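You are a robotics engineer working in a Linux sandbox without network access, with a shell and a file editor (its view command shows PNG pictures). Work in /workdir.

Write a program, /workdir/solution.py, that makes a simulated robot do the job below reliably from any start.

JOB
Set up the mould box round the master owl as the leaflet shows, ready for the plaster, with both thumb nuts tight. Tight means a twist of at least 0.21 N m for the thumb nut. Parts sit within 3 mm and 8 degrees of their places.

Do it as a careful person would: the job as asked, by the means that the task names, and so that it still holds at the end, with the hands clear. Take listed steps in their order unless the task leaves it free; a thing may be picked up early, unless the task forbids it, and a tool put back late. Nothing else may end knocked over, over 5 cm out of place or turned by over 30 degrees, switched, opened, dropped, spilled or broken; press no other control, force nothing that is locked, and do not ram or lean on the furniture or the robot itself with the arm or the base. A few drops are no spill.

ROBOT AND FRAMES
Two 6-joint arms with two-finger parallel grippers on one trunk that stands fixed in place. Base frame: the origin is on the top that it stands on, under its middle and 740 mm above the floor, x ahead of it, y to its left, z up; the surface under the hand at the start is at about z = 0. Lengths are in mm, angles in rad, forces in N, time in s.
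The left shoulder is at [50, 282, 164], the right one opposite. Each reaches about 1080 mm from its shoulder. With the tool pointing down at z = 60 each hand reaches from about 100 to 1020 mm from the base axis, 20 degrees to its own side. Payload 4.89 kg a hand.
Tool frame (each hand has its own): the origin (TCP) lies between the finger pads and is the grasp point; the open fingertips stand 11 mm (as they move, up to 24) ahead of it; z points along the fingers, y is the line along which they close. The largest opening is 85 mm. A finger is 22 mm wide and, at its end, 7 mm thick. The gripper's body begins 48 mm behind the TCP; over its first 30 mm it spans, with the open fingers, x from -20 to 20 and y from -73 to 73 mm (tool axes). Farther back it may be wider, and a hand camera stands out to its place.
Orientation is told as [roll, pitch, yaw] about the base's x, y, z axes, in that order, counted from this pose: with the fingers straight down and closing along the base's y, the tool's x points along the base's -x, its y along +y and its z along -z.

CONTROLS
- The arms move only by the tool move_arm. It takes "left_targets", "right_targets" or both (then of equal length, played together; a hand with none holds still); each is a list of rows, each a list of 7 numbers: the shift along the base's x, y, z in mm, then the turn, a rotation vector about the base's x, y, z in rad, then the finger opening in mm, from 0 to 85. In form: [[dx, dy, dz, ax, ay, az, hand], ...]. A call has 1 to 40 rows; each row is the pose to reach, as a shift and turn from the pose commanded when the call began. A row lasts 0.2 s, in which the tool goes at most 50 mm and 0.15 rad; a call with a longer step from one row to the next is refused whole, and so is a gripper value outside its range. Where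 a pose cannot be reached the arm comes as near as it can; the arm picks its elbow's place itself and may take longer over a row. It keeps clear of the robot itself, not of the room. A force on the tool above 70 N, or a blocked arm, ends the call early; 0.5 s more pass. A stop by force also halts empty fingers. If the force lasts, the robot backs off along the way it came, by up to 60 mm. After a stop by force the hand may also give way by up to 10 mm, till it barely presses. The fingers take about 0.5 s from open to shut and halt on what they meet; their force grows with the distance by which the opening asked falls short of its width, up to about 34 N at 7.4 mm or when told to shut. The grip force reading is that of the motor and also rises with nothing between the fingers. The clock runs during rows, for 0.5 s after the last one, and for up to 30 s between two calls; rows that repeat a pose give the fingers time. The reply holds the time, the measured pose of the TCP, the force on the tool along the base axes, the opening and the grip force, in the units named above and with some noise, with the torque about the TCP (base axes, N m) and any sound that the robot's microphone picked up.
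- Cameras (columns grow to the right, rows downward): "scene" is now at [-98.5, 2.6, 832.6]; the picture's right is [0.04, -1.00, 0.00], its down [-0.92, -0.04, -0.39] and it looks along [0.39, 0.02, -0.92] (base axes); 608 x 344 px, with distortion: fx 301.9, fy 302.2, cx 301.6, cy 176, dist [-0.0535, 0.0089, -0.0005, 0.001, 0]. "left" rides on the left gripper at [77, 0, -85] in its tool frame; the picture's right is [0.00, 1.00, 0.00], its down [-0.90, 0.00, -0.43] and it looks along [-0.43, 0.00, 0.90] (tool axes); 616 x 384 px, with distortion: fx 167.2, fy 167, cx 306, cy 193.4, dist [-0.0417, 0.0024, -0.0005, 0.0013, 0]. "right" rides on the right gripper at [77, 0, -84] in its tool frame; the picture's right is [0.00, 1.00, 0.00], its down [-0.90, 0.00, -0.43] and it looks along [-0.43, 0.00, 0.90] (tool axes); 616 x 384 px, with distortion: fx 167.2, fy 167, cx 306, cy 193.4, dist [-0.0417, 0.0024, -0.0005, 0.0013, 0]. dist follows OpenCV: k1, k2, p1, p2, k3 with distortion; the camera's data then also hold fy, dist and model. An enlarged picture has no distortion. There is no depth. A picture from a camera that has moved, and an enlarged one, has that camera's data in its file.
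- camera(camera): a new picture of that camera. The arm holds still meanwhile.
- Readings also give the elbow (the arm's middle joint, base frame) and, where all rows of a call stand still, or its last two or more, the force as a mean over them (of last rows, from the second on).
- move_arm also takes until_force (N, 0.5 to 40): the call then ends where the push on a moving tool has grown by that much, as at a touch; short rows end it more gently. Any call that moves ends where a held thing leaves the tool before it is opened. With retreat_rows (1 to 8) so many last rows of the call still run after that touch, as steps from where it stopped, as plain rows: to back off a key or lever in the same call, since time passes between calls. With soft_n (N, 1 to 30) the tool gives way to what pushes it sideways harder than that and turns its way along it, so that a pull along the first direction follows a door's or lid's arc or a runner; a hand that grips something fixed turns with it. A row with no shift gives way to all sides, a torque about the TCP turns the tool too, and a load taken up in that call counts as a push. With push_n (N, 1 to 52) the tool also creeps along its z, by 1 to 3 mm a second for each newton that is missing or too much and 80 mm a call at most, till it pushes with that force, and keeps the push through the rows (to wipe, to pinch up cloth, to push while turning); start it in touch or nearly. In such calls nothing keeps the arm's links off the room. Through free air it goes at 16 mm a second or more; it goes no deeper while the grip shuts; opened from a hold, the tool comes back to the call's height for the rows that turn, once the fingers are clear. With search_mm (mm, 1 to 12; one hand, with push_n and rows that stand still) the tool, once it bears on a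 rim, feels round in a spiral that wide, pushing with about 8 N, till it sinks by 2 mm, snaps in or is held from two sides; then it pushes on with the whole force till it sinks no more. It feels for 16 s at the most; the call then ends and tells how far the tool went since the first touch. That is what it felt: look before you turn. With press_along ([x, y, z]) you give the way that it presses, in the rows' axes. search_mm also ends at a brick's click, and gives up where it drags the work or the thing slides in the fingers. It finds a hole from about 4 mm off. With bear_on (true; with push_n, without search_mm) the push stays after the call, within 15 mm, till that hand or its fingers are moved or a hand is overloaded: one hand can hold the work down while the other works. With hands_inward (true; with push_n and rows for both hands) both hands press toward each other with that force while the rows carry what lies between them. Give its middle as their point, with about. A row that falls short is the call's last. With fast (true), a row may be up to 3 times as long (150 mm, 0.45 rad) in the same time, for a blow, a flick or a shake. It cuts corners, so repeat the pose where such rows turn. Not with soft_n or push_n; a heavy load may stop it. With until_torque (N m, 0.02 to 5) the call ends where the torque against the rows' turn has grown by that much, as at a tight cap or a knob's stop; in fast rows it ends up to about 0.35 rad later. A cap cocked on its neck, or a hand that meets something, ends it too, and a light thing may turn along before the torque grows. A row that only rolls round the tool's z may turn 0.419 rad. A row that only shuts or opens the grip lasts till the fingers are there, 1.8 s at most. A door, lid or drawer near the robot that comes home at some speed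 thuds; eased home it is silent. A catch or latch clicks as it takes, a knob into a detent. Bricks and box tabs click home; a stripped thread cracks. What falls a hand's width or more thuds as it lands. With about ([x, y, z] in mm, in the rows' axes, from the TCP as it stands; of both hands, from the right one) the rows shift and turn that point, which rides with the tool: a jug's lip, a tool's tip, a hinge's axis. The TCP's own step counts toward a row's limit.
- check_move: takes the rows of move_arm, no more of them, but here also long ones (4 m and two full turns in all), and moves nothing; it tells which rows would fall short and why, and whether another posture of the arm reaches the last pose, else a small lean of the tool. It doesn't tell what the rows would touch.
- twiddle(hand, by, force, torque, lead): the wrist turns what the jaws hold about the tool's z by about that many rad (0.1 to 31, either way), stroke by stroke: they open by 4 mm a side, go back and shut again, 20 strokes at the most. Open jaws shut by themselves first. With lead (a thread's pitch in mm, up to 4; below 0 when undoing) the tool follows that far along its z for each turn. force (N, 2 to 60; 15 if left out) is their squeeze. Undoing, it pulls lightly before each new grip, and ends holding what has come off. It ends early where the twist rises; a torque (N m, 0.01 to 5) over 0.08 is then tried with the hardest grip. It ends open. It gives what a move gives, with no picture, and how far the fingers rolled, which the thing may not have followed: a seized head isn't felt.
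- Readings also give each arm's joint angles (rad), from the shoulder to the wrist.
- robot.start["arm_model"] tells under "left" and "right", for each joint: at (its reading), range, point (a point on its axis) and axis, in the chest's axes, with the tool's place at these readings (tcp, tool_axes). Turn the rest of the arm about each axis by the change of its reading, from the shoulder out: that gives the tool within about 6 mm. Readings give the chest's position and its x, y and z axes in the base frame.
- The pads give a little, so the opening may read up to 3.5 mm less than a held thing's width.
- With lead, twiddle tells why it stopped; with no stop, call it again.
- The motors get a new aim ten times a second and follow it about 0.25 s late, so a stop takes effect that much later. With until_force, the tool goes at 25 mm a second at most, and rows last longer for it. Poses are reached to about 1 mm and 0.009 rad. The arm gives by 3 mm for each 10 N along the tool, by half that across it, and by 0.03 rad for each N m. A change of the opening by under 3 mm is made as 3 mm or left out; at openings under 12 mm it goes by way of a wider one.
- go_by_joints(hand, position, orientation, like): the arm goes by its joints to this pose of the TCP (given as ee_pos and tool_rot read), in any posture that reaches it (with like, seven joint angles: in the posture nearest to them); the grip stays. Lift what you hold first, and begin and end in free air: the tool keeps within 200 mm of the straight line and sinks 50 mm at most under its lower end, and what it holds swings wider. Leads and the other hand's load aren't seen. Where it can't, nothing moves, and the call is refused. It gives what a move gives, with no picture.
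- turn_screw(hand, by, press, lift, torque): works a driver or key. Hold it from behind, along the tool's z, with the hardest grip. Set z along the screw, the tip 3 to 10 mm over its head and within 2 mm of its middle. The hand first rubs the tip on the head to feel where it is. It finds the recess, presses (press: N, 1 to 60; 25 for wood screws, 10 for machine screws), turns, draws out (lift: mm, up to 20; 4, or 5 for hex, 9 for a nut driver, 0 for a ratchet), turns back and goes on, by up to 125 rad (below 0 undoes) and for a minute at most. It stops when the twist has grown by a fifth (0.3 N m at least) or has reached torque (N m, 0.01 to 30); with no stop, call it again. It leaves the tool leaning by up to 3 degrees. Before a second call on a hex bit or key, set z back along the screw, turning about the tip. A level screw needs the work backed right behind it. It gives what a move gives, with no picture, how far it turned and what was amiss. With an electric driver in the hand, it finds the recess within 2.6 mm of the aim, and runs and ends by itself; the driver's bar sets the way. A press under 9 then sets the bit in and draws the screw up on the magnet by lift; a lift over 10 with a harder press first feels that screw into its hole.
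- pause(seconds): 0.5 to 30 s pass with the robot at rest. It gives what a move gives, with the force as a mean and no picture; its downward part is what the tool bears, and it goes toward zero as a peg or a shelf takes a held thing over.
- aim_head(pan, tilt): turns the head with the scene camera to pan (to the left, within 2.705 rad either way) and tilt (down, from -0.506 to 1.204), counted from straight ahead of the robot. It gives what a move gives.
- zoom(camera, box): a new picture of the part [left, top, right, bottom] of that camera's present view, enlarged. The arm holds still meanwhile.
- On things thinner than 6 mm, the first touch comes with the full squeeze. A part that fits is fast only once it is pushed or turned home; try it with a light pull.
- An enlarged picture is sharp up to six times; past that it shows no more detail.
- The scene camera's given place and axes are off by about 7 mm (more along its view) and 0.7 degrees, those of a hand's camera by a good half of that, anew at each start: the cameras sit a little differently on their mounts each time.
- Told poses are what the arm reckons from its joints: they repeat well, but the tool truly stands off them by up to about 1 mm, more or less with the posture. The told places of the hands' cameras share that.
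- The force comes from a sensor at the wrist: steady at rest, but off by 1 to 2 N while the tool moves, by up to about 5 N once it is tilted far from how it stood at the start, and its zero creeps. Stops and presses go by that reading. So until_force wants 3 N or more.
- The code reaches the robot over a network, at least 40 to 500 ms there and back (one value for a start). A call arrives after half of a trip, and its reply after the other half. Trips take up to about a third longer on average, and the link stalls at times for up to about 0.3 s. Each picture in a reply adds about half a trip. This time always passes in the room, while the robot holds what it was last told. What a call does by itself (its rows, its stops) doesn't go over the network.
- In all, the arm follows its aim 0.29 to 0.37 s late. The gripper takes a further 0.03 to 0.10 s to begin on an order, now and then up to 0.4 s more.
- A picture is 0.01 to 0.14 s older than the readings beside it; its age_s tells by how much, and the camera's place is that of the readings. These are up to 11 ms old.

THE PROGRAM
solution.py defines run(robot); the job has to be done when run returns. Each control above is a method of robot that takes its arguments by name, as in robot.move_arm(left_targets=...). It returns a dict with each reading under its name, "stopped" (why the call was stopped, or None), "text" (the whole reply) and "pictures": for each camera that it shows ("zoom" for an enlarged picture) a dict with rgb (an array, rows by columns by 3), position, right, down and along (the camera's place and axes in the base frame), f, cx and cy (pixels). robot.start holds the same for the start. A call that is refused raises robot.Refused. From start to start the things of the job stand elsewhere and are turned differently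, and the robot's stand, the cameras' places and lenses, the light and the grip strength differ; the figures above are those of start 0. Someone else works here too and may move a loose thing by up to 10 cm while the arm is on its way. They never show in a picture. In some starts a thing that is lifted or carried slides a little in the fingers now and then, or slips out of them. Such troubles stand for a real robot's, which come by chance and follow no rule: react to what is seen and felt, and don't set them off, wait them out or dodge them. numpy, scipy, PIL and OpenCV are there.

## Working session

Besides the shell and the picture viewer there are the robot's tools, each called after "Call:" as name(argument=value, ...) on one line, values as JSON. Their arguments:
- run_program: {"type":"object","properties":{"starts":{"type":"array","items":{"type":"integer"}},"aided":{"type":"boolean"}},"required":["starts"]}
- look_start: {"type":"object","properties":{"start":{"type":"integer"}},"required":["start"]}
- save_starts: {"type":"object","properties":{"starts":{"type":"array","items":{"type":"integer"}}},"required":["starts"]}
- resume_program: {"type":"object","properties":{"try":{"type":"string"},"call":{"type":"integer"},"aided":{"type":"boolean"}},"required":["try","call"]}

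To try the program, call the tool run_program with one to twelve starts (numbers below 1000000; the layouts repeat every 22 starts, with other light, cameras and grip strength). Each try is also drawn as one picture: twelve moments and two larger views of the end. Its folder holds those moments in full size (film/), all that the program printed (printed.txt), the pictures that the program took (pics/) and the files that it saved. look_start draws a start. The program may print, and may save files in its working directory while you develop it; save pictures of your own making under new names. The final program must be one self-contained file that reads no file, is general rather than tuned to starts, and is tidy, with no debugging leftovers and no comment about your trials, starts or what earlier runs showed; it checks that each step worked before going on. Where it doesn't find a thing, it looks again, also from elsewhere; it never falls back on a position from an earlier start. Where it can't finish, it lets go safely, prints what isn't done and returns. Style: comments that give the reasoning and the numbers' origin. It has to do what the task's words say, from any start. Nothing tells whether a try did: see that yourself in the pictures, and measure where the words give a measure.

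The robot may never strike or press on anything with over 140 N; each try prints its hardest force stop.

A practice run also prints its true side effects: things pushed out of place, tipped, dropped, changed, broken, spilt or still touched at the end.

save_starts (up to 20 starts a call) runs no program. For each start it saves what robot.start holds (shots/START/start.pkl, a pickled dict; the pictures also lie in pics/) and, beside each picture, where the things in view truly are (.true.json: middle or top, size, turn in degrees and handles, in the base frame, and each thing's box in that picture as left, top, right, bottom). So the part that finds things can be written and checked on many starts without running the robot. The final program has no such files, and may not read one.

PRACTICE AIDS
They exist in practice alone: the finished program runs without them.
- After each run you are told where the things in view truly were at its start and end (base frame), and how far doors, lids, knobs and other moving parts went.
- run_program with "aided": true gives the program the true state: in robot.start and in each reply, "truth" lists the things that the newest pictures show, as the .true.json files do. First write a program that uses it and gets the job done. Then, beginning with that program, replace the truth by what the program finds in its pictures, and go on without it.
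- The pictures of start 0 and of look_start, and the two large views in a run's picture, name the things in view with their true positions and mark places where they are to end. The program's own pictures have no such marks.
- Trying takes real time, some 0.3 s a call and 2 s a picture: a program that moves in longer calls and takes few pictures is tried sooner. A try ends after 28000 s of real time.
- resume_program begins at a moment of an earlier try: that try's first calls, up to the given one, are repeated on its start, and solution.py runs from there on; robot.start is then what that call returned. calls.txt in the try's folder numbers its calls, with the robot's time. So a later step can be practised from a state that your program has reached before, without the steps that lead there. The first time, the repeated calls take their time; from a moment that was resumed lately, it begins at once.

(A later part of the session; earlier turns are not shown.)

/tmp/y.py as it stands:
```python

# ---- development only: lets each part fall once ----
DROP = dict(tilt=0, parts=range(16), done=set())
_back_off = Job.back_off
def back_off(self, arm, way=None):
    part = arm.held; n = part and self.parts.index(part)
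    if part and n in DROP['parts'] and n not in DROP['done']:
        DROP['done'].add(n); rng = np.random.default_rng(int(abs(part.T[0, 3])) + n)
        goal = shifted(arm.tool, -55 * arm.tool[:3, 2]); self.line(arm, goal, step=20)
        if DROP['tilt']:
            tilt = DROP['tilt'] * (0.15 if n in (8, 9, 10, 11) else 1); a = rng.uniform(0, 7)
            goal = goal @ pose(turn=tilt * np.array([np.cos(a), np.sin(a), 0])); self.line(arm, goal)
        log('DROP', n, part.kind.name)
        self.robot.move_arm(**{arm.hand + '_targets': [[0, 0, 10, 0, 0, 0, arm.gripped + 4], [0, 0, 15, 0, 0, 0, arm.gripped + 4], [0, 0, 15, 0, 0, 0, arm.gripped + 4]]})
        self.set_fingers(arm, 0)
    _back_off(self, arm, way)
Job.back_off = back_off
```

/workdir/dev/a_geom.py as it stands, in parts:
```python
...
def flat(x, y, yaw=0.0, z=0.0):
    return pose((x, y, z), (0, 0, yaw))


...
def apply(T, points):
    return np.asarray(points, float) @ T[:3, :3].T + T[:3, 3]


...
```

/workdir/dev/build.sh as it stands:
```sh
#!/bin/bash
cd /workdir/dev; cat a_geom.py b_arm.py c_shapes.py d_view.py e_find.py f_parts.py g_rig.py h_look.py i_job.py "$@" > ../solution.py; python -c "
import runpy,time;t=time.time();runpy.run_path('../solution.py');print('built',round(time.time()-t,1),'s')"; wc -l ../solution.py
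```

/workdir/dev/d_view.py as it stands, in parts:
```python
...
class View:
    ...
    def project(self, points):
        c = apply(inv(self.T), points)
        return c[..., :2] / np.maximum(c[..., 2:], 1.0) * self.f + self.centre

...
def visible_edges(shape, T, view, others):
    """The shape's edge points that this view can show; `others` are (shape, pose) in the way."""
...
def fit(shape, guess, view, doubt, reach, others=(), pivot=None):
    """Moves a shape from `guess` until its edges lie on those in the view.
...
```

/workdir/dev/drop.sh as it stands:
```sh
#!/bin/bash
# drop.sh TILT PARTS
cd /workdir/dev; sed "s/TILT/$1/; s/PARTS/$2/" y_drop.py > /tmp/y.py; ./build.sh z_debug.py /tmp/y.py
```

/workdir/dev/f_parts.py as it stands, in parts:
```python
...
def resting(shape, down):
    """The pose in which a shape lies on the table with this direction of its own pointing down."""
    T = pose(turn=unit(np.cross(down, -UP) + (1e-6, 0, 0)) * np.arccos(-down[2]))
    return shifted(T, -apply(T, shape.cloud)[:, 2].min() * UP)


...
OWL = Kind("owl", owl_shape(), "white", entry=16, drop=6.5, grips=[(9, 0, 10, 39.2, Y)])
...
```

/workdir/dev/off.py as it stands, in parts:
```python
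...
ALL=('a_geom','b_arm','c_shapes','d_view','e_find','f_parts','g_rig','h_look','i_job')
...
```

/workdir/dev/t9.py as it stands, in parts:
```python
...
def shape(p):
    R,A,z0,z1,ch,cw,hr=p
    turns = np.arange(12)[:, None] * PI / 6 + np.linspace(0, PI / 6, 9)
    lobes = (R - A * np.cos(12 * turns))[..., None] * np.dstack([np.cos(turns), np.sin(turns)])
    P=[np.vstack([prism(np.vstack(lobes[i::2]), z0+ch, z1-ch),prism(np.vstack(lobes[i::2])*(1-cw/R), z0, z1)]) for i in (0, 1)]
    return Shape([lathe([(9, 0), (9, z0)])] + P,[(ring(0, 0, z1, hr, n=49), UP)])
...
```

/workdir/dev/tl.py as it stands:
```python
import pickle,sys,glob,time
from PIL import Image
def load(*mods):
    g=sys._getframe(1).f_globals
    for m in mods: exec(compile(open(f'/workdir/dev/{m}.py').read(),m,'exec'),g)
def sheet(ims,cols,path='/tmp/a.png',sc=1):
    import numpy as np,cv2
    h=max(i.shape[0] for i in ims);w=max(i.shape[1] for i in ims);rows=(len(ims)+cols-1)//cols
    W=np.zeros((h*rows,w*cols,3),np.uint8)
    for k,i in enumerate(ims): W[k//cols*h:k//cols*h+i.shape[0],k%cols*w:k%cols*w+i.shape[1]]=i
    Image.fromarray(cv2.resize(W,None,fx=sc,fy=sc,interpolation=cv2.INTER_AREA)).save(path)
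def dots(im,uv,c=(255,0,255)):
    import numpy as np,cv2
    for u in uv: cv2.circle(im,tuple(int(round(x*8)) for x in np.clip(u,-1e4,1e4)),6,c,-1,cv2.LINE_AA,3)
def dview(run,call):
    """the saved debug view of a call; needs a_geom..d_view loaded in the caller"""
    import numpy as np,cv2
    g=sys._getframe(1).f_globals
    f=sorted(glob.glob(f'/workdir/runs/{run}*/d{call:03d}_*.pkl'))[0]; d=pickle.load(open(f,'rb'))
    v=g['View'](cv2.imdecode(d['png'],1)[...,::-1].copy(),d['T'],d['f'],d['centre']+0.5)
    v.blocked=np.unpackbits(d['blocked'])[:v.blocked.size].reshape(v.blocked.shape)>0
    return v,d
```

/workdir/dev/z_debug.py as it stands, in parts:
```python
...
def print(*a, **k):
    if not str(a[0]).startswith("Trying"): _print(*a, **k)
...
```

```bash
cd /workdir/dev; cat z_debug.py y_drop.py dl.sh lg.sh res.sh ed.py sh.py
```

```text
# ---- development only ----
import pickle, time, traceback, os
from PIL import Image
np.set_printoptions(precision=2, suppress=True, linewidth=170)
DBG = dict(n=0, calls=0, t=0.0, job=None, pics=0, edges=0, cpu=0)
def rel(A, B):
    D = inv(A) @ B
    return '(%.2f %.2f %.2f | %.0f %.0f %.0f)' % (*D[:3, 3], *(1000 * turn_of(D)))
def log(*a):
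    with open('log.txt', 'a') as f: print('[%d %.0fs]' % (DBG['calls'], DBG['t']), *a, file=f)
def say(*a): log(*a); print('[%d]' % DBG['calls'], *a, flush=True)
class Spy:
    def __init__(self, robot): self.robot, self.start, self.Refused = robot, robot.start, robot.Refused
    def __getattr__(self, control): return lambda **k: call(self.robot, control, **k)
_rig_init = Rig.__init__
def rig_init(self, robot): _rig_init(self, Spy(robot)); DBG['job'] = self
Rig.__init__ = rig_init
def call(robot, control, **k):
    try: r = getattr(robot, control)(**k)
    except robot.Refused as e: log('REFUSED', control, e); raise
    finally: DBG['calls'] += 1
    DBG['t'] = r.get('time', DBG['t']); DBG['reply'] = r
    opts = {a: b for a, b in k.items() if 'targets' not in a}
    if control == 'check_move':
        if 'every row' not in r['text']: log('CHECK_MOVE', len(next(iter(k.values()))), r['text'][:250])
    elif control not in ('zoom', 'camera', 'aim_head'):
        hand = k.get('hand') or ('left' if 'left_targets' in k else 'right')
        extra = [l for l in r['text'].split('\n') if not l.startswith(('left_', 'right_', 'time', 'chest', 'head')) and 'joints allow' not in l and l.strip()]
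        if opts or r['stopped'] or extra:
            log('    ', control, opts, 'z %.2f' % r[hand + '_ee_pos'][2], 'F', r[hand + '_force'], 'M', r[hand + '_ft_torque'], 'w', r[hand + '_grip_width'], '|', ' / '.join(extra).replace('; the commanded pose', '#').split('#')[0].replace('the force on the tool changed by as much as was asked', 'TOUCH')[:400])
    return r
def wrap(cls, name, after=None, before=None):
    f = getattr(cls, name, None)
    if f is None: return
    def g(self, *a, **k):
        s = before(self, *a, **k) if before else None
        t = time.process_time(); r = None
        try:
            r = f(self, *a, **k); return r
        finally:
            DBG['cpu'] = time.process_time() - t
            if after:
                try: after(self, s, r, *a, **k)
                except Exception as e: log('debug hook', name, repr(e))
    setattr(cls, name, g)
def snap(self, name, things, view=None):
    view = view or DBG['view']; im = view.rgb.copy(); DBG['pics'] += 1
    im[view.blocked] = im[view.blocked] * 0.8 + (0, 0, 40)
    for t in things:
        if t.T is not None:
            for u in view.project(apply(t.T, visible_edges(t.kind.shape, t.T, view, self.occluders(t))[0])):
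                cv2.circle(im, tuple(int(x * 8) for x in u), 5, (255, 0, 255), -1, cv2.LINE_AA, 3)
    n = 'd%03d_%s' % (DBG['calls'], name.replace(' ', '_'))
    Image.fromarray(im).save(n + '.jpg', quality=85)
    if view.size[0] < 700:
        pickle.dump(dict(png=cv2.imencode('.jpg', view.rgb[..., ::-1], [cv2.IMWRITE_JPEG_QUALITY, 97])[1], T=view.T, f=view.f, centre=view.centre, blocked=np.packbits(view.blocked), things=[(t.kind.name, t.T) for t in self.things], before=DBG.get('before'),
                     focus=[self.things.index(t) for t in things], arms={h: (a.tool, a.q, a.width, a.grip) for h, a in self.arms.items()}), open(n + '.pkl', 'wb'))
def keep(self, s, r, *a, **k): DBG['view'] = r; DBG['before'] = [t.T for t in self.things]
wrap(Rig, 'hand_view', keep); wrap(Rig, 'scene_view', keep)
_best_fit = best_fit
def best_fit(*a, **k):
    r = _best_fit(*a, **k); DBG['edges'] = r[1]; return r
_spot = spot
def spot(*a, **k):
    r = _spot(*a, **k); DBG['edges'] = r[0][0] if r else 0; return r
_lsq = least_squares
def least_squares(*a, **k):
    r = _lsq(*a, **k); log('calib', r.x[:3], 1000 * r.x[3:6], 'tilt', 1000 * r.x[8:10], 'rms %.2f max %.2f n %d' % (r.fun[:-8].std(), np.abs(r.fun[:-8]).max(), len(r.fun) // 24)); return r
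def a_survey(self, s, r, view):
    new = [t for t in s if t.T is not None]
    log('survey %.1fs' % DBG['cpu'], 'found', [(t.kind.name, *t.T[:2, 3].round().astype(int).tolist()) for t in new] if len(new) < 6 else len(new), 'missing', [t.kind.name for t in self.missing()]); snap(self, 'survey', new)
wrap(Looker, 'survey', a_survey, lambda self, v: self.missing())
wrap(Looker, 'look_at', None, lambda self, t: log('look_at', t))
wrap(Looker, 'align_scene', lambda self, s, r, *a: log('table', self.table.ravel(), 'base', self.base.T[:2, 3], np.degrees(yaw_of(self.base.T)).round(1)))
def a_sight(self, s, r, arm, t):
    log('  sight', t.kind.name, 'LOST' if t.T is None else rel(s, t.T) + str(-t.T[2, :3]), 'q %.2f' % DBG['edges']); snap(self, 'sight_' + t.kind.name, [t])
wrap(Looker, 'sight', a_sight, lambda self, arm, t: t.T)
def a_base(self, s, r, arm, *a):
    log('  base', rel(s, self.base.T), 'z %.2f e %.2f' % (self.base.T[2, 3], DBG['edges'])); snap(self, 'base', [self.base] + [p for p in self.parts if p.done])
wrap(Looker, 'sight_base', a_base, lambda self, arm, *a: self.base.T)
def off_seat(self, part): return rel(part.kind.like(self.seat_of(part), part.T), part.T)
def a_held(self, s, r, arm, *a):
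    D = arm.grip @ inv(s[0]); log('  held', rel(pose(), D), 'e %.2f' % DBG['edges'], 'w', arm.width, 'off seat', off_seat(self, s[1])); snap(self, 'held_' + s[1].kind.name, [s[1]])
wrap(Looker, 'sight_held', a_held, lambda self, arm, *a: (arm.grip, arm.held))
wrap(Planner, 'plan', lambda self, s, r, part, *a: log('plan %.1fs' % DBG['cpu'], self.parts.index(part), part.kind.name, part.T[:3, 3].round(), r and (r.arm.hand, 'lean', round(float(np.arccos(min(-r.stance.tool[2, 2], 1))), 2), 'open', r.opening, 'park', r.stance.park[[0, 2]].tolist(), 'seat' if r.to_seat else 'ASIDE', 'down', -part.T[2, :3])))
wrap(Planner, 'free_place', lambda self, s, r, arm: log('free place %.1fs' % DBG['cpu'], r and r[0][:3, 3]))
wrap(Job, 'line_up', lambda self, s, r, arm: log('  lined up', off_seat(self, arm.held)))
wrap(Rig, 'route', lambda self, s, r, *a: (r is None or len(r) not in (2, 4) or DBG['cpu'] > 1.5) and log('route', r and len(r), '%.1fs' % DBG['cpu']))
wrap(Rig, 'set_fingers', lambda self, s, r, arm, o: o < arm.width - 3 and log('  grip', arm.width, DBG['reply'][arm.hand + '_gripper_force'], DBG['reply'][arm.hand + '_force']))
wrap(Job, 'insert', lambda self, s, r, arm: log('  PECKS', (DBG['calls'] - DBG['lined'] + 1) // 2))
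wrap(Job, 'line_up', lambda self, s, r, arm: DBG.update(lined=DBG['calls']))
wrap(Job, 'let_go', None, lambda self, arm, *a: log('  let go at', off_seat(self, arm.held)))
def a_check(self, s, r, arm, part):
    log('CHECK', self.parts.index(part), part.kind.name, r, part.T is not None and off_seat(self, part), 'e %.2f' % DBG['edges']); snap(self, 'check_' + part.kind.name, [part])
wrap(Job, 'sits', a_check)
_T = Trouble.__init__
def _init(self, *a): _T(self, *a); log('TROUBLE', *a)
Trouble.__init__ = _init
KINDS = [*CLAYS, OWL, PLUG, STUD, LONG_BOARD, SHORT_BOARD, CLAW, NUT, BASE, BLOCK, RACK, LEAFLET]
def save_state(self, part, *a, **k):
    if any(arm.held for arm in self.arms.values()): return
    plain = lambda o, skip: {k: v for k, v in vars(o).items() if k not in skip}
    pickle.dump(dict(calls=DBG['calls'], job=plain(self, ('robot', 'arms', 'things', 'parts', 'leaflet', 'base', 'rack', 'block', 'mishaps')), arms={h: plain(a, ()) for h, a in self.arms.items()},
                     things=[dict(plain(t, ('kind', 'seat')), host=t.host and self.things.index(t.host)) for t in self.things]), open('state_%03d.pkl' % DBG['calls'], 'wb'))
wrap(Job, 'take', None, save_state)
RESUME = None
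def resume():
    S = pickle.load(open(RESUME, 'rb')); DBG['calls'] = S['calls']
    def prepare(self):
        vars(self).update(S['job'])
        for h, a in self.arms.items(): vars(a).update(S['arms'][h]); a.read(self.robot.start)
        for t, v in zip(self.things, S['things']): vars(t).update(v, host=v['host'] and self.things[v['host']])
    Job.prepare = prepare
    return S
_run = run
_print = print
def print(*a, **k):
    if not str(a[0]).startswith("Trying"): _print(*a, **k)
def run(robot):
    if RESUME:
        S = resume(); robot.start['pictures'] = dict(scene=S['job']['scene_lens'], **{h: a['lens'] for h, a in S['arms'].items()})
    try: _run(robot)
    except BaseException: log(traceback.format_exc()); say(traceback.format_exc().strip().split('\n')[-1])
    say('END %.0f s' % DBG['t'], ''.join('x' if p.done else '.' for p in DBG['job'].parts))

# ---- development only: lets each part fall once ----
DROP = dict(tilt=TILT, parts=PARTS, done=set())
_back_off = Job.back_off
def back_off(self, arm, way=None):
    part = arm.held; n = part and self.parts.index(part)
    if part and n in DROP['parts'] and n not in DROP['done']:
        DROP['done'].add(n); rng = np.random.default_rng(int(abs(part.T[0, 3])) + n)
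        goal = shifted(arm.tool, -55 * arm.tool[:3, 2]); self.line(arm, goal, step=20)
        if DROP['tilt']:
            tilt = DROP['tilt'] * (0.15 if n in (8, 9, 10, 11) else 1); a = rng.uniform(0, 7)
            goal = goal @ pose(turn=tilt * np.array([np.cos(a), np.sin(a), 0])); self.line(arm, goal)
        log('DROP', n, part.kind.name)
        self.robot.move_arm(**{arm.hand + '_targets': [[0, 0, 10, 0, 0, 0, arm.gripped + 4], [0, 0, 15, 0, 0, 0, arm.gripped + 4], [0, 0, 15, 0, 0, 0, arm.gripped + 4]]})
        self.set_fingers(arm, 0)
    _back_off(self, arm, way)
Job.back_off = back_off
#!/bin/bash
# dl.sh RUN [from] [to]: the recovery story only
./lg.sh $1 $2 $3 | grep "DROP\|TROUBLE\|survey\|sight\|plan\|CHECK \|look_at\|free place\| held \| grip \|Error" | grep -v "slipped out" | sed "s/'open.*\], //; s/off seat.*//; s/ [0-9]*s\]/]/; s/plan [0-9.]*s/plan/; s/'//g" | awk '{k=$0; sub(/^[^ ]* /,"",k); if (k!=a && k!=b) print; b=a; a=k}' | cut -c1-140
#!/bin/bash
# lg.sh RUN [from call] [to call]: the log, shortened
cat /workdir/runs/$1*/log.txt | awk -v a=${2:-0} -v b=${3:-99999} '{ if (match($1,/^\[[0-9]+$/)) n=substr($1,2)+0; if (n>=a && n<=b) print }' | sed "s/move_arm //; s/stopped in //; s/'until_force'/uf/; s/, 'press_along': \[0, 0, -1\]//; s/the \(left\|right\) tool went since the first touch/went/; s/ (\(left\|right\) hand)//; s/   */ /g" | cut -c1-${W:-200}
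#!/bin/bash
# res.sh RUN CALL [extra files]: build a debug program that resumes from a saved state
f=$(ls /workdir/runs/$1*/state_$(printf %03d $2).pkl); echo "RESUME = '$f'" > /tmp/res.py; shift; shift; /workdir/dev/build.sh z_debug.py /tmp/res.py "$@"; echo $f
def sub(f,*pairs):
    s=open(f).read()
    for a,b in zip(pairs[::2],pairs[1::2]):
        assert s.count(a)==1,(f,s.count(a),a[:70])
        s=s.replace(a,b)
    open(f,'w').write(s)
def between(f,a,b,new):
    s=open(f).read(); i=s.index(a); j=s.index(b,i) if b else len(s)
    open(f,'w').write(s[:i]+new+s[j:])
from tl import *
import numpy as np,cv2,os
run=sorted(glob.glob(f'/workdir/runs/{sys.argv[1]}*'))[0];cols=int(sys.argv[2]);sc=float(sys.argv[3])
fs=[f for p in sys.argv[4:] for f in sorted(glob.glob(f'{run}/{p}')) if f[-3:] in('jpg','png')]
ims=[]
for f in fs:
    im=np.array(Image.open(f).convert('RGB'))
    if im.shape[1]>700 and len(fs)>1: im=cv2.resize(im,(616,int(616*im.shape[0]/im.shape[1])),interpolation=cv2.INTER_AREA)
    cv2.putText(im,os.path.basename(f)[:-4],(4,16),0,.6,(255,255,0),2);ims.append(im)
sheet(ims,cols,sc=sc);print(len(ims))
```

```bash
cd /workdir/dev; ./drop.sh 0 'range(16)'; ls ../runs | tail -5; ls ../start0/pics
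```

```text
built 1.4 s
2054 ../solution.py
021_start27
021_start30
021_start7
022_start27
022_start30
000_left.json
000_left.png
000_right.json
000_right.png
000_scene.json
000_scene.png
```

View /workdir/start0/pics/000_scene.png

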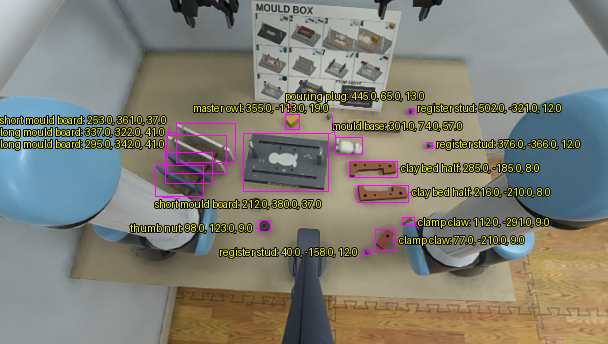

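Call:
run_program(starts=[27,30], aided=true)

```text
start 27: the program ran to its end; ended at 914 s after 1066 calls; force stops 0; side effects: none; picture: runs/023_start27/film.png
truly, at the start (base frame, mm): mould base middle [359.0, -1.0, 57.0], turned -67.0 degrees; long mould board middle [440.0, 308.0, 41.0], turned -68.0 degrees; short mould board middle [354.0, 273.0, 37.0], turned -68.0 degrees; long mould board middle [482.0, 325.0, 41.0], turned -68.0 degrees; short mould board middle [397.0, 291.0, 37.0], turned -68.0 degrees; clay bed half middle [21.0, -153.0, 8.0], turned 149.0 degrees; clay bed half middle [143.0, -19.0, 8.0], turned -99.0 degrees; master owl middle [266.0, -226.0, 19.0], turned 16.0 degrees; register stud middle [255.0, -361.0, 12.0], turned -179.0 degrees; register stud middle [521.0, -323.0, 12.0], turned -86.0 degrees; register stud middle [349.0, -304.0, 12.0], turned 119.0 degrees; register stud middle [511.0, -248.0, 12.0], turned 36.0 degrees; clamp claw middle [-5.0, -261.0, 9.0], turned -54.0 degrees; clamp claw middle [350.0, -386.0, 9.0], turned 119.0 degrees; thumb nut middle [74.0, 53.0, 9.0], turned -111.0 degrees; thumb nut middle [108.0, 112.0, 9.0], turned 19.0 degrees
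truly, at the end (base frame, mm): mould base middle [359.0, -1.0, 57.0], turned -67.0 degrees; long mould board middle [440.0, 308.0, 41.0], turned -68.0 degrees; short mould board middle [354.0, 273.0, 37.0], turned -68.0 degrees; long mould board middle [482.0, 325.0, 41.0], turned -68.0 degrees; short mould board middle [397.0, 291.0, 37.0], turned -68.0 degrees; clay bed half middle [338.0, -10.0, 30.0], turned -67.0 degrees; clay bed half middle [380.0, 8.0, 30.0], turned -67.0 degrees; master owl middle [274.0, -186.0, 20.0], turned 24.0 degrees; register stud middle [255.0, -361.0, 12.0], turned -179.0 degrees; register stud middle [521.0, -323.0, 12.0], turned -86.0 degrees; register stud middle [349.0, -304.0, 12.0], turned 119.0 degrees; register stud middle [511.0, -248.0, 12.0], turned 36.0 degrees; clamp claw middle [-5.0, -261.0, 9.0], turned -54.0 degrees; clamp claw middle [350.0, -386.0, 9.0], turned 119.0 degrees; thumb nut middle [74.0, 53.0, 9.0], turned -111.0 degrees; thumb nut middle [108.0, 112.0, 9.0], turned 19.0 degrees
Stopped: the owl could not be seated.
Not in place: owl, plug, stud, stud, stud, stud, long board, long board, short board, short board, claw, claw, thumb nut, thumb nut.
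[1066] END 914 s xx..............

start 30: the program ran to its end; ended at 987 s after 731 calls; force stops 0; side effects: none; picture: runs/023_start30/film.png
truly, at the start (base frame, mm): mould base middle [306.0, -55.0, 57.0], turned -90.0 degrees; long mould board middle [389.0, 222.0, 41.0], turned -91.0 degrees; short mould board middle [297.0, 224.0, 37.0], turned -91.0 degrees; long mould board middle [435.0, 221.0, 41.0], turned -91.0 degrees; short mould board middle [343.0, 223.0, 37.0], turned -91.0 degrees; clay bed half middle [275.0, -285.0, 8.0], turned -99.0 degrees; clay bed half middle [75.0, -187.0, 8.0], turned 160.0 degrees; master owl middle [347.0, -422.0, 19.0], turned -176.0 degrees; pouring plug middle [170.0, -374.0, 13.0], turned 99.0 degrees; register stud middle [212.0, -390.0, 12.0], turned 4.0 degrees; register stud middle [430.0, -134.0, 12.0], turned -157.0 degrees; register stud middle [416.0, -3.0, 12.0], turned -93.0 degrees; register stud middle [614.0, -251.0, 12.0], turned -12.0 degrees; clamp claw middle [142.0, -3.0, 9.0], turned -135.0 degrees; clamp claw middle [177.0, -302.0, 9.0], turned 171.0 degrees; thumb nut middle [98.0, 64.0, 9.0], turned 102.0 degrees
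truly, at the end (base frame, mm): mould base middle [306.0, -55.0, 57.0], turned -90.0 degrees; long mould board middle [389.0, 222.0, 41.0], turned -91.0 degrees; short mould board middle [297.0, 224.0, 37.0], turned -91.0 degrees; long mould board middle [435.0, 221.0, 41.0], turned -91.0 degrees; short mould board middle [343.0, 223.0, 37.0], turned -91.0 degrees; clay bed half middle [284.0, -55.0, 30.0], turned -90.0 degrees; clay bed half middle [329.0, -55.0, 30.0], turned -90.0 degrees; master owl middle [328.0, -390.0, 20.0], turned 174.0 degrees; register stud middle [430.0, -134.0, 12.0], turned -157.0 degrees; register stud middle [416.0, -3.0, 12.0], turned -93.0 degrees; register stud middle [614.0, -251.0, 12.0], turned -12.0 degrees; clamp claw middle [142.0, -3.0, 9.0], turned -135.0 degrees; thumb nut middle [98.0, 64.0, 9.0], turned 102.0 degrees; thumb nut middle [92.0, 195.0, 9.0], turned 137.0 degrees; mould leaflet middle [594.0, 84.0, 133.0], turned -95.0 degrees; board rack middle [366.0, 222.0, 9.0], turned -91.0 degrees
Stopped: the owl could not be seated.
Not in place: owl, plug, stud, stud, stud, stud, long board, long board, short board, short board, claw, claw, thumb nut, thumb nut.
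[731] END 986 s xx..............
```

```bash
cd /workdir/dev; ./dl.sh 023_start27 | head -60; echo; ./dl.sh 023_start30 | head -50
```

```text
[11] survey 2.6s found 17 missing [plug, stud]
[41] survey 0.4s found [] missing [plug, stud]
[67] survey 0.6s found [(plug, 199, -349), (stud, 254, -360)] missing []
[67] plan 0 clay half [119. -14. 0.] (right, lean, 0.0, seat, down, array([-0., -0., -1.]))
[70] sight clay half (1.31 1.94 -0.00 | 0 -0 1)[-0. -0. -1.] q 1.00
[70] plan 0 clay half [121. -16. -0.] (right, lean, 0.0, seat, down, array([-0., -0., -1.]))
[74] grip 23.2 27.3 [0.1, -0.6, 1.3]
[75] DROP 0 clay half
[78] look_at [121.25 -15.74 0. ]
[81] survey 1.0s found [] missing [clay half]
[92] survey 1.5s found [(clay half, 106, -16)] missing []
[92] plan 0 clay half [106. -16. 0.] (left, lean, 0.52, seat, down, array([-0., 0., -1.]))
[97] sight clay half (-0.16 0.06 -0.00 | -0 -0 -0)[-0. 0. -1.] q 1.00
[97] plan 0 clay half [106. -16. -0.] (left, lean, 0.52, seat, down, array([-0., 0., -1.]))
[101] grip 23.2 27.7 [-0.6, -0.6, 0.2]
[106] held (0.45 -0.20 -0.32 | 1 4 11) e 1.00 w 23.2 
[109] held (-0.22 -0.19 0.33 | 1 1 2) e 0.99 w 23.2 
[115] CHECK 0 clay half True (-0.10 -0.26 -0.02 | -3 2 -0) e 0.97
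[115] plan 1 clay half [ 7. -172. 0.] (left, lean, 0.26, seat, down, array([ 0., 0., -1.]))
[120] sight clay half (-0.41 -0.17 0.00 | -0 -0 -1)[-0. 0. -1.] q 1.00
[120] plan 1 clay half [ 8. -172. 0.] (left, lean, 0.26, seat, down, array([-0., 0., -1.]))
[124] grip 23.2 28.5 [-0.2, 1.8, 1.9]
[125] DROP 1 clay half
[128] look_at [ 19.79 -179.09 0. ]
[131] survey 2.0s found [(clay half, 19, -179)] missing []
[131] plan 1 clay half [ 19. -179. -0.] (left, lean, 0.0, seat, down, array([-0., 0., -1.]))
[134] sight clay half (-0.40 0.00 0.00 | -0 -0 -1)[-0. 0. -1.] q 1.00
[134] plan 1 clay half [ 19. -179. 0.] (left, lean, 0.0, seat, down, array([-0., 0., -1.]))
[138] grip 25.6 28.1 [0.6, 1.0, 0.3]
[143] held (1.51 -0.61 0.06 | 2 -3 -15) e 0.92 w 25.6 
[146] held (-0.11 -0.11 -0.10 | 2 -1 1) e 0.94 w 25.6 
[152] CHECK 1 clay half True (-0.25 -0.09 -0.01 | -4 -1 -4) e 0.97
[152] plan 2 owl [ 264. -225. -0.] (left, lean, 0.0, seat, down, array([ 0., -0., -1.]))
[155] sight owl (0.57 -0.34 -0.00 | -0 0 -12)[ 0. 0. -1.] q 0.87
[155] plan 2 owl [ 264. -226. -0.] (left, lean, 0.0, seat, down, array([ 0., 0., -1.]))
[159] grip 40.8 27.8 [1.0, -0.1, 0.0]
[160] DROP 2 owl
[163] look_at [ 264.14 -225.49 0. ]
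[166] survey 0.2s found [] missing [owl]
[179] survey 1.1s found [(owl, 276, -191)] missing []
[179] plan 2 owl [ 276. -191. -0.] (left, lean, 0.0, seat, down, array([-0., 0., -1.]))
[182] sight owl LOST q 0.00
[182] look_at [ 275.57 -191.11 -0. ]
[185] survey 0.4s found [(owl, 276, -191)] missing []
[185] plan 2 owl [ 276. -191. -0.] (left, lean, 0.0, seat, down, array([-0., -0., -1.]))
[188] sight owl LOST q 0.00
[188] look_at [ 276.06 -190.94 -0. ]
[191] survey 0.2s found [] missing [owl]
[202] survey 1.0s found [(owl, 276, -191)] missing []
[202] plan 2 owl [ 276. -191. -0.] (left, lean, 0.0, seat, down, array([-0., 0., -1.]))
[205] sight owl LOST q 0.00
[205] look_at [ 275.59 -191.12 -0. ]
[208] survey 0.3s found [(owl, 276, -191)] missing []
[208] plan 2 owl [ 276. -191. -0.] (left, lean, 0.0, seat, down, array([-0., -0., -1.]))
[211] sight owl LOST q 0.00
[211] look_at [ 276.21 -191.07 -0. ]
[214] survey 0.2s found [(owl, 276, -191)] missing []
[214] plan 2 owl [ 276. -191. 0.] (left, lean, 0.0, seat, down, array([ 0., -0., -1.]))
[217] sight owl LOST q 0.00
[217] look_at [ 275.75 -190.65 0. ]

[11] survey 3.3s found 16 missing [plug, stud, claw]
[41] survey 0.5s found [] missing [plug, stud, claw]
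[69] survey 0.8s found [(plug, 170, -373), (stud, 212, -389), (claw, 177, -301)] missing []
[69] plan 0 clay half [ 84. -164. 0.] (left, lean, 0.0, seat, down, array([ 0., 0., -1.]))
[76] sight clay half (-0.09 0.23 -0.00 | -0 0 1)[ 0. 0. -1.] q 1.00
[76] plan 0 clay half [ 84. -164. -0.] (left, lean, 0.0, seat, down, array([ 0., 0., -1.]))
[80] grip 23.0 31.0 [-0.3, 2.0, 2.7]
[81] DROP 0 clay half
[84] look_at [ 83.59 -165.1 0. ]
[93] survey 1.0s found [(clay half, 83, -164)] missing []
[93] plan 0 clay half [ 83. -164. -0.] (left, lean, 0.0, seat, down, array([ 0., 0., -1.]))
[96] sight clay half (-0.12 -0.09 -0.00 | -0 0 -0)[ 0. 0. -1.] q 1.00
[96] plan 0 clay half [ 84. -164. -0.] (left, lean, 0.0, seat, down, array([ 0., 0., -1.]))
[100] grip 23.0 31.0 [-0.1, 0.7, 0.8]
[107] held (0.32 0.94 0.35 | -1 -2 7) e 0.99 w 23.0 
[110] held (-0.00 -0.27 -0.07 | 1 -0 -0) e 1.00 w 23.0 
[116] CHECK 0 clay half True (-0.14 -0.12 0.13 | -5 -1 -4) e 0.98
[116] plan 1 clay half [ 298. -288. 0.] (left, lean, 0.0, seat, down, array([-0., -0., -1.]))
[121] sight clay half (-0.11 0.40 -0.00 | 0 0 1)[ 0. -0. -1.] q 1.00
[121] plan 1 clay half [ 298. -287. -0.] (left, lean, 0.0, seat, down, array([ 0., -0., -1.]))
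[125] grip 23.0 30.8 [0.4, 0.5, 1.4]
[126] DROP 1 clay half
[129] look_at [ 299.11 -287.29 0. ]
[132] survey 0.9s found [] missing [clay half]
[145] survey 1.5s found [(clay half, 299, -288)] missing []
[145] plan 1 clay half [ 299. -288. -0.] (left, lean, 0.0, seat, down, array([ 0., -0., -1.]))
[152] sight clay half (-0.06 0.21 -0.00 | 0 0 1)[ 0. -0. -1.] q 1.00
[152] plan 1 clay half [ 300. -288. -0.] (left, lean, 0.0, seat, down, array([ 0., -0., -1.]))
[156] grip 23.0 30.7 [-0.3, 0.9, 0.7]
[161] held (-0.09 0.67 0.19 | -1 -4 -5) e 0.97 w 23.0 
[164] held (-0.28 -0.16 -0.20 | 0 0 -0) e 0.99 w 23.0 
[170] CHECK 1 clay half True (0.08 0.21 -0.10 | 0 -0 4) e 0.96
[170] plan 2 owl [ 347. -420. 0.] (left, lean, 0.0, seat, down, array([ 0., -0., -1.]))
[173] sight owl (-1.51 0.78 -0.00 | -0 0 5)[ 0. 0. -1.] q 0.87
[173] plan 2 owl [ 349. -421. -0.] (left, lean, 0.0, seat, down, array([ 0., 0., -1.]))
[177] grip 41.0 30.1 [0.3, -0.1, 0.1]
[178] DROP 2 owl
[181] look_at [ 348.56 -420.71 0. ]
[184] survey 0.2s found [(owl, 328, -394)] missing []
[184] plan 2 owl [ 328. -394. -0.] (left, lean, 0.0, seat, down, array([ 0., -0., -1.]))
[187] sight owl LOST q 0.00
[187] look_at [ 327.5 -394.3 -0. ]
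[190] survey 0.2s found [(owl, 328, -395)] missing []
[190] plan 2 owl [ 328. -395. -0.] (left, lean, 0.0, seat, down, array([ 0., -0., -1.]))
[193] sight owl LOST q 0.00
[193] look_at [ 328.46 -394.91 -0. ]
[196] survey 0.2s found [(owl, 328, -395)] missing []
[196] plan 2 owl [ 328. -395. -0.] (left, lean, 0.0, seat, down, array([ 0., 0., -1.]))
[199] sight owl LOST q 0.00
[199] look_at [ 328.46 -395.13 -0. ]
```

```bash
cd /workdir/dev; python sh.py 023_start27 2 1 'd166*' 'd182*' 'd185*' 'd188*'; cp /tmp/a.png /tmp/b.png; python sh.py 023_start30 2 1 'd173*' 'd184*' 'd187*' 'd190*'
```

```text
4
4
```

View /tmp/b.png

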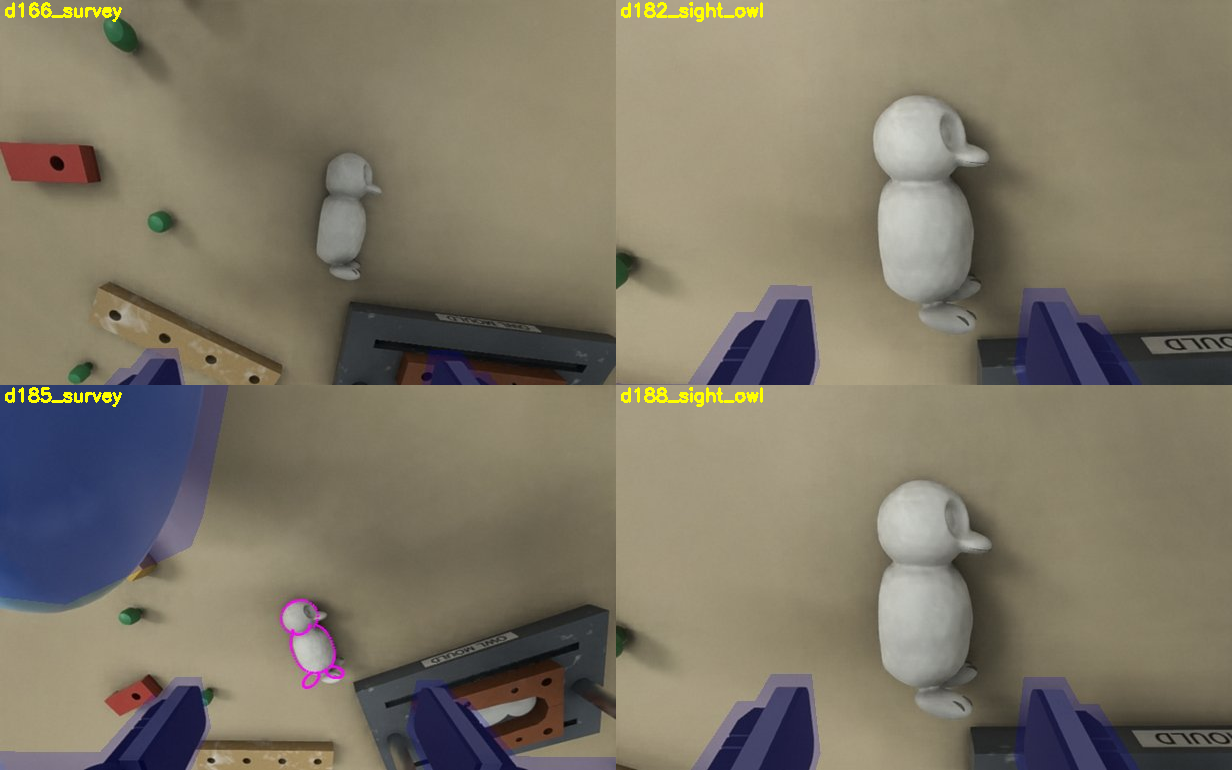

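View /tmp/a.png

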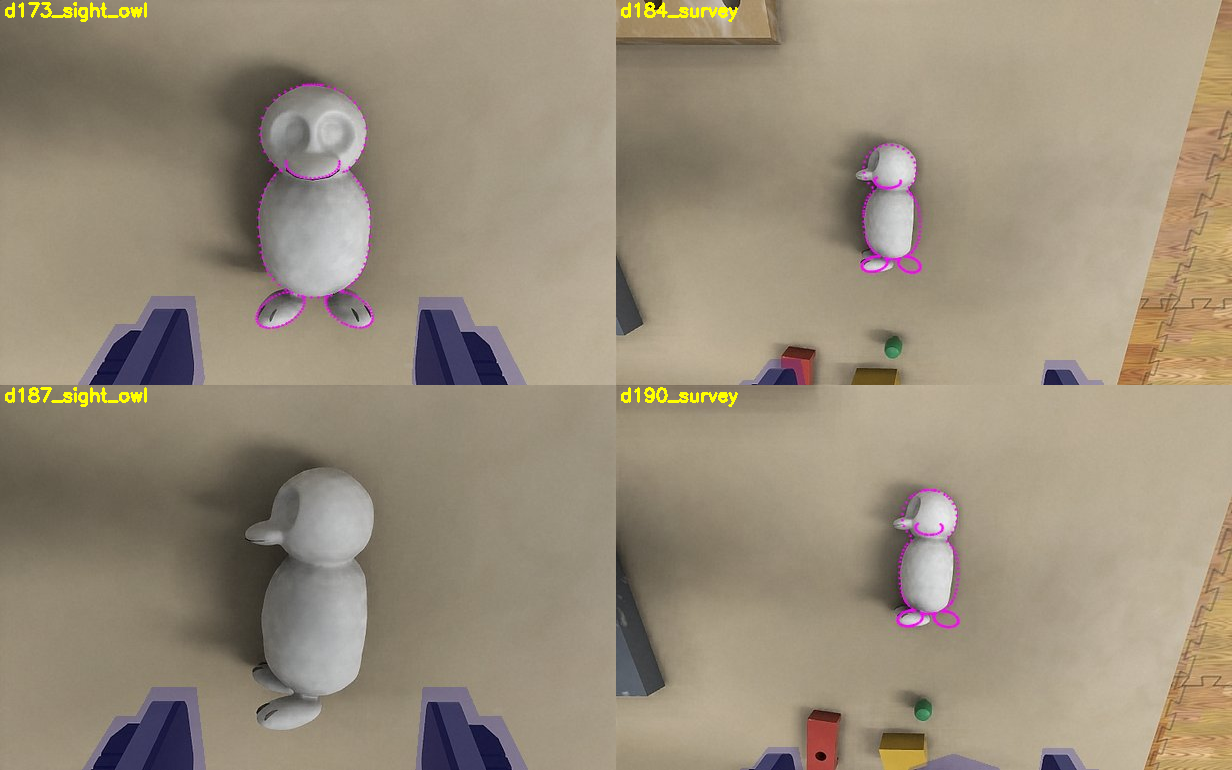

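```bash
cd /workdir/dev; cat off.py; cat rests.py; cat tl.py | head -30
```

```text
from tl import *
import numpy as np
def job_from(run,call,g):
    S=pickle.load(open(sorted(glob.glob(f'/workdir/runs/{run}*/state_{call:03d}.pkl'))[0],'rb'))
    class R: start=pickle.load(open('/workdir/shots/0/start.pkl','rb')); Refused=KeyError
    J=g['Job'](R()); vars(J).update(S['job'])
    for h,a in J.arms.items(): vars(a).update(S['arms'][h])
    for t,v in zip(J.things,S['things']): vars(t).update(v,host=v.get('host') and J.things[v['host']])
    return J
ALL=('a_geom','b_arm','c_shapes','d_view','e_find','f_parts','g_rig','h_look','i_job')
np.set_printoptions(precision=2,suppress=True,linewidth=170)
def layout(s,g):
    class R: start=pickle.load(open(f'/workdir/shots/{s}/start.pkl','rb')); Refused=KeyError
    J=g['Job'](R()); L=pickle.load(open(f'/workdir/dev/lay_{s}.pkl','rb')); J.set_table(*L['table'])
    for t,T in zip(J.things,L['T']): t.T=T
    return J
def replay(run,g,first=2):
    """a Job whose robot replays the scene pictures of a run from call `first` on"""
    import json
    d=sorted(glob.glob(f'/workdir/runs/{run}*'))[0]; s=int(d.split('start')[-1])%22
    def pic(n,name):
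        p=json.load(open(f'{d}/pics/{n:03d}_{name}.json')); p['rgb']=np.array(Image.open(f'{d}/pics/{n:03d}_{name}.png').convert('RGB')); return p
    class R:
        start=pickle.load(open(f'/workdir/shots/{s if s<12 else 0}/start.pkl','rb')); Refused=KeyError; n=first
        def aim_head(self,**k): return {}
        def camera(self,**k): return dict(pictures=dict(scene=pic(first,'scene')))
        def zoom(self,**k): self.n+=1; return dict(pictures=dict(zoom=pic(self.n,'zoom')))
    return g['Job'](R())
# does a close view mistake an upright part for a tipped one?
from off import *
import collections
load(*ALL)
J=layout(0,globals()); D=collections.defaultdict(list)
for f in sorted(sum([glob.glob(f'../runs/{r}*/d*_sight_*.pkl') for r in sys.argv[1:]],[])):
    v,d=dview(f.split('/')[2],int(f.split('/')[3][1:4])); i=d['focus'][0]; t=J.things[i]
    for th,(n,T) in zip(J.things,d['things']): th.T=T
    if t.T is None or len(t.kind.rests)<2: continue
    J.set_table((-140,-700),(760,700)); free=J.bare_table(v,t); c=Colours(v,free); rests=t.kind.rests; q=[]
    for r in rests:
        t.kind.rests=[r]; s=[x for x in spot([t.kind],2,v,c,free.copy(),J.occluders(t)) if distance(x[2],t.T)<60]; q.append(s[0][0] if s else 0)
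    t.kind.rests=rests; k=int(np.argmax([r[2,:3]@t.T[2,:3] for r in rests])); m=q[k]-max(np.delete(q,k)); D[t.kind.name,k].append((q[k],m))
    if m<0.06: print(f[8:],k,np.array(q),flush=True)
for k,v in D.items(): v=np.array(v); print(k,len(v),'q mean/min',v[:,0].mean().round(2),v[:,0].min().round(2),'margin mean/min',v[:,1].mean().round(2),v[:,1].min().round(2))
import pickle,sys,glob,time
from PIL import Image
def load(*mods):
    g=sys._getframe(1).f_globals
    for m in mods: exec(compile(open(f'/workdir/dev/{m}.py').read(),m,'exec'),g)
def sheet(ims,cols,path='/tmp/a.png',sc=1):
    import numpy as np,cv2
    h=max(i.shape[0] for i in ims);w=max(i.shape[1] for i in ims);rows=(len(ims)+cols-1)//cols
    W=np.zeros((h*rows,w*cols,3),np.uint8)
    for k,i in enumerate(ims): W[k//cols*h:k//cols*h+i.shape[0],k%cols*w:k%cols*w+i.shape[1]]=i
    Image.fromarray(cv2.resize(W,None,fx=sc,fy=sc,interpolation=cv2.INTER_AREA)).save(path)
def dots(im,uv,c=(255,0,255)):
    import numpy as np,cv2
    for u in uv: cv2.circle(im,tuple(int(round(x*8)) for x in np.clip(u,-1e4,1e4)),6,c,-1,cv2.LINE_AA,3)
def dview(run,call):
    """the saved debug view of a call; needs a_geom..d_view loaded in the caller"""
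    import numpy as np,cv2
    g=sys._getframe(1).f_globals
    f=sorted(glob.glob(f'/workdir/runs/{run}*/d{call:03d}_*.pkl'))[0]; d=pickle.load(open(f,'rb'))
    v=g['View'](cv2.imdecode(d['png'],1)[...,::-1].copy(),d['T'],d['f'],d['centre']+0.5)
    v.blocked=np.unpackbits(d['blocked'])[:v.blocked.size].reshape(v.blocked.shape)>0
    return v,d
```

```bash
cd /workdir/dev; cat > /tmp/o.py <<'E'
from off import *
load(*ALL)
ims=[]
for run,call in (('023_start27',182),('023_start27',185),('023_start30',187),('023_start30',184)):
    v,d=dview(run,call); T0=d['before'][6] if d['before'][6] is not None else d['things'][6][1]
    best=None
    for s in (1,-1):
        r=resting(OWL.shape,s*Y); r=flat(0,-apply(r,(0,0,15.7))[1])@r
        for dy in (-4,0,4):
            T,e=fit(OWL.shape,T0@flat(0,dy)@r,v,(4,4,1,.2,.2,.2),4)
            if best is None or e>best[1]: best=(T,e)
    T,e=best; print(run,call,'e',e,'down',-T[2,:3],'low',apply(T,OWL.shape.cloud)[:,2].min())
    im=v.rgb.copy(); dots(im,v.project(apply(T,visible_edges(OWL.shape,T,v,())[0]))); ims.append(im)
sheet(ims,2)
E
PYTHONPATH=.:$PYTHONPATH python /tmp/o.py
```

```text
023_start27 182 e 0.5714285714285714 down [-0.02  1.   -0.  ] low -3.0270644285279715
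023_start27 185 e 0.6975308641975309 down [-0.14  0.99 -0.  ] low -1.0911209978020473
023_start30 187 e 0.5222929936305732 down [-0.02 -1.    0.03] low 1.0349856387532768
023_start30 184 e 0.6758620689655173 down [-0.02 -1.    0.08] low -2.802389243871456
```

View /tmp/a.png

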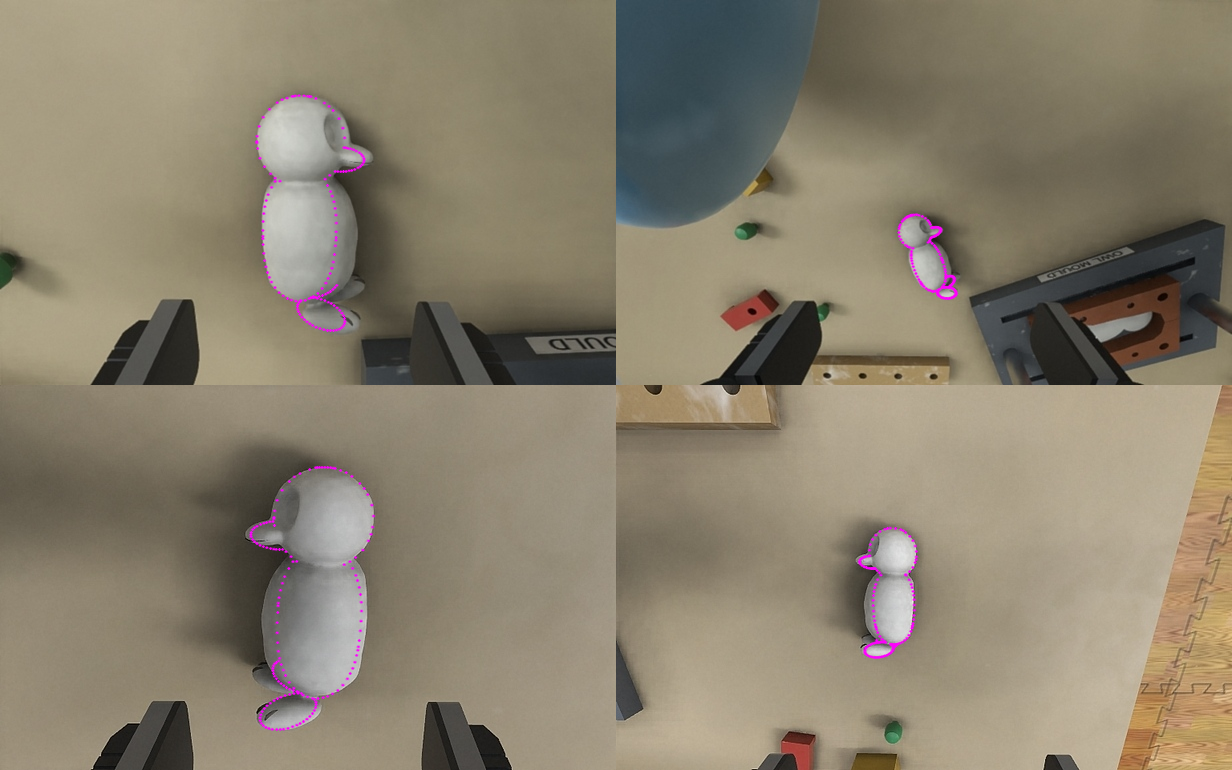

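```bash
cd /workdir/dev; cat tune.py; ls ../runs/02[0-3]*/d*owl*.pkl | wc -l; ls ../runs/023*/d*sight_owl*.pkl | wc -l
```

```text
from off import *
load(*ALL)
def tune(make,p,cases,steps,scale=None):
    """cases: (view, T0, doubt, pivot, others)"""
    p=np.array(p,float)
    def cost(p):
        s=make(*p);c=0;Ts=[]
        for v,T0,doubt,pivot,others in cases:
            T,_=fit(s,T0,v,doubt,1.5,others,pivot); Ts.append(T)
            P,D=visible_edges(s,T,v,others);px,n,o,f=edge_offsets(P,D,T,v,7)
            c+=np.mean(np.log1p((np.where(f,o,5)/1.0)**2))
        return c/len(cases),Ts
    best,Ts=cost(p)
    for st in steps:
        for j in range(len(p)):
            for sg in(1,-1):
                while 1:
                    q=p.copy();q[j]+=sg*st*(scale[j] if scale else 1);c,T2=cost(q)
                    if c<best-2e-3: best,p,Ts=c,q,T2
                    else: break
        print(round(best,3),p.round(2).tolist(),flush=True)
    return p,Ts
def crop(v,shape,T,k,others=(),n=400):
    u=v.project(apply(T,shape.middle)); k=k/v.pixels_per_mm(T[:3,3])
    M=np.float32([[k,0,n/2-k*u[0]],[0,k,n/2-k*u[1]]])
    im=cv2.warpAffine((255*(v.rgb/255.)**.6).astype(np.uint8),M,(n,n),flags=cv2.INTER_CUBIC)
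    dots(im,v.project(apply(T,visible_edges(shape,T,v,others)[0]))@M[:,:2].T+M[:,2]); return im
221
155
```

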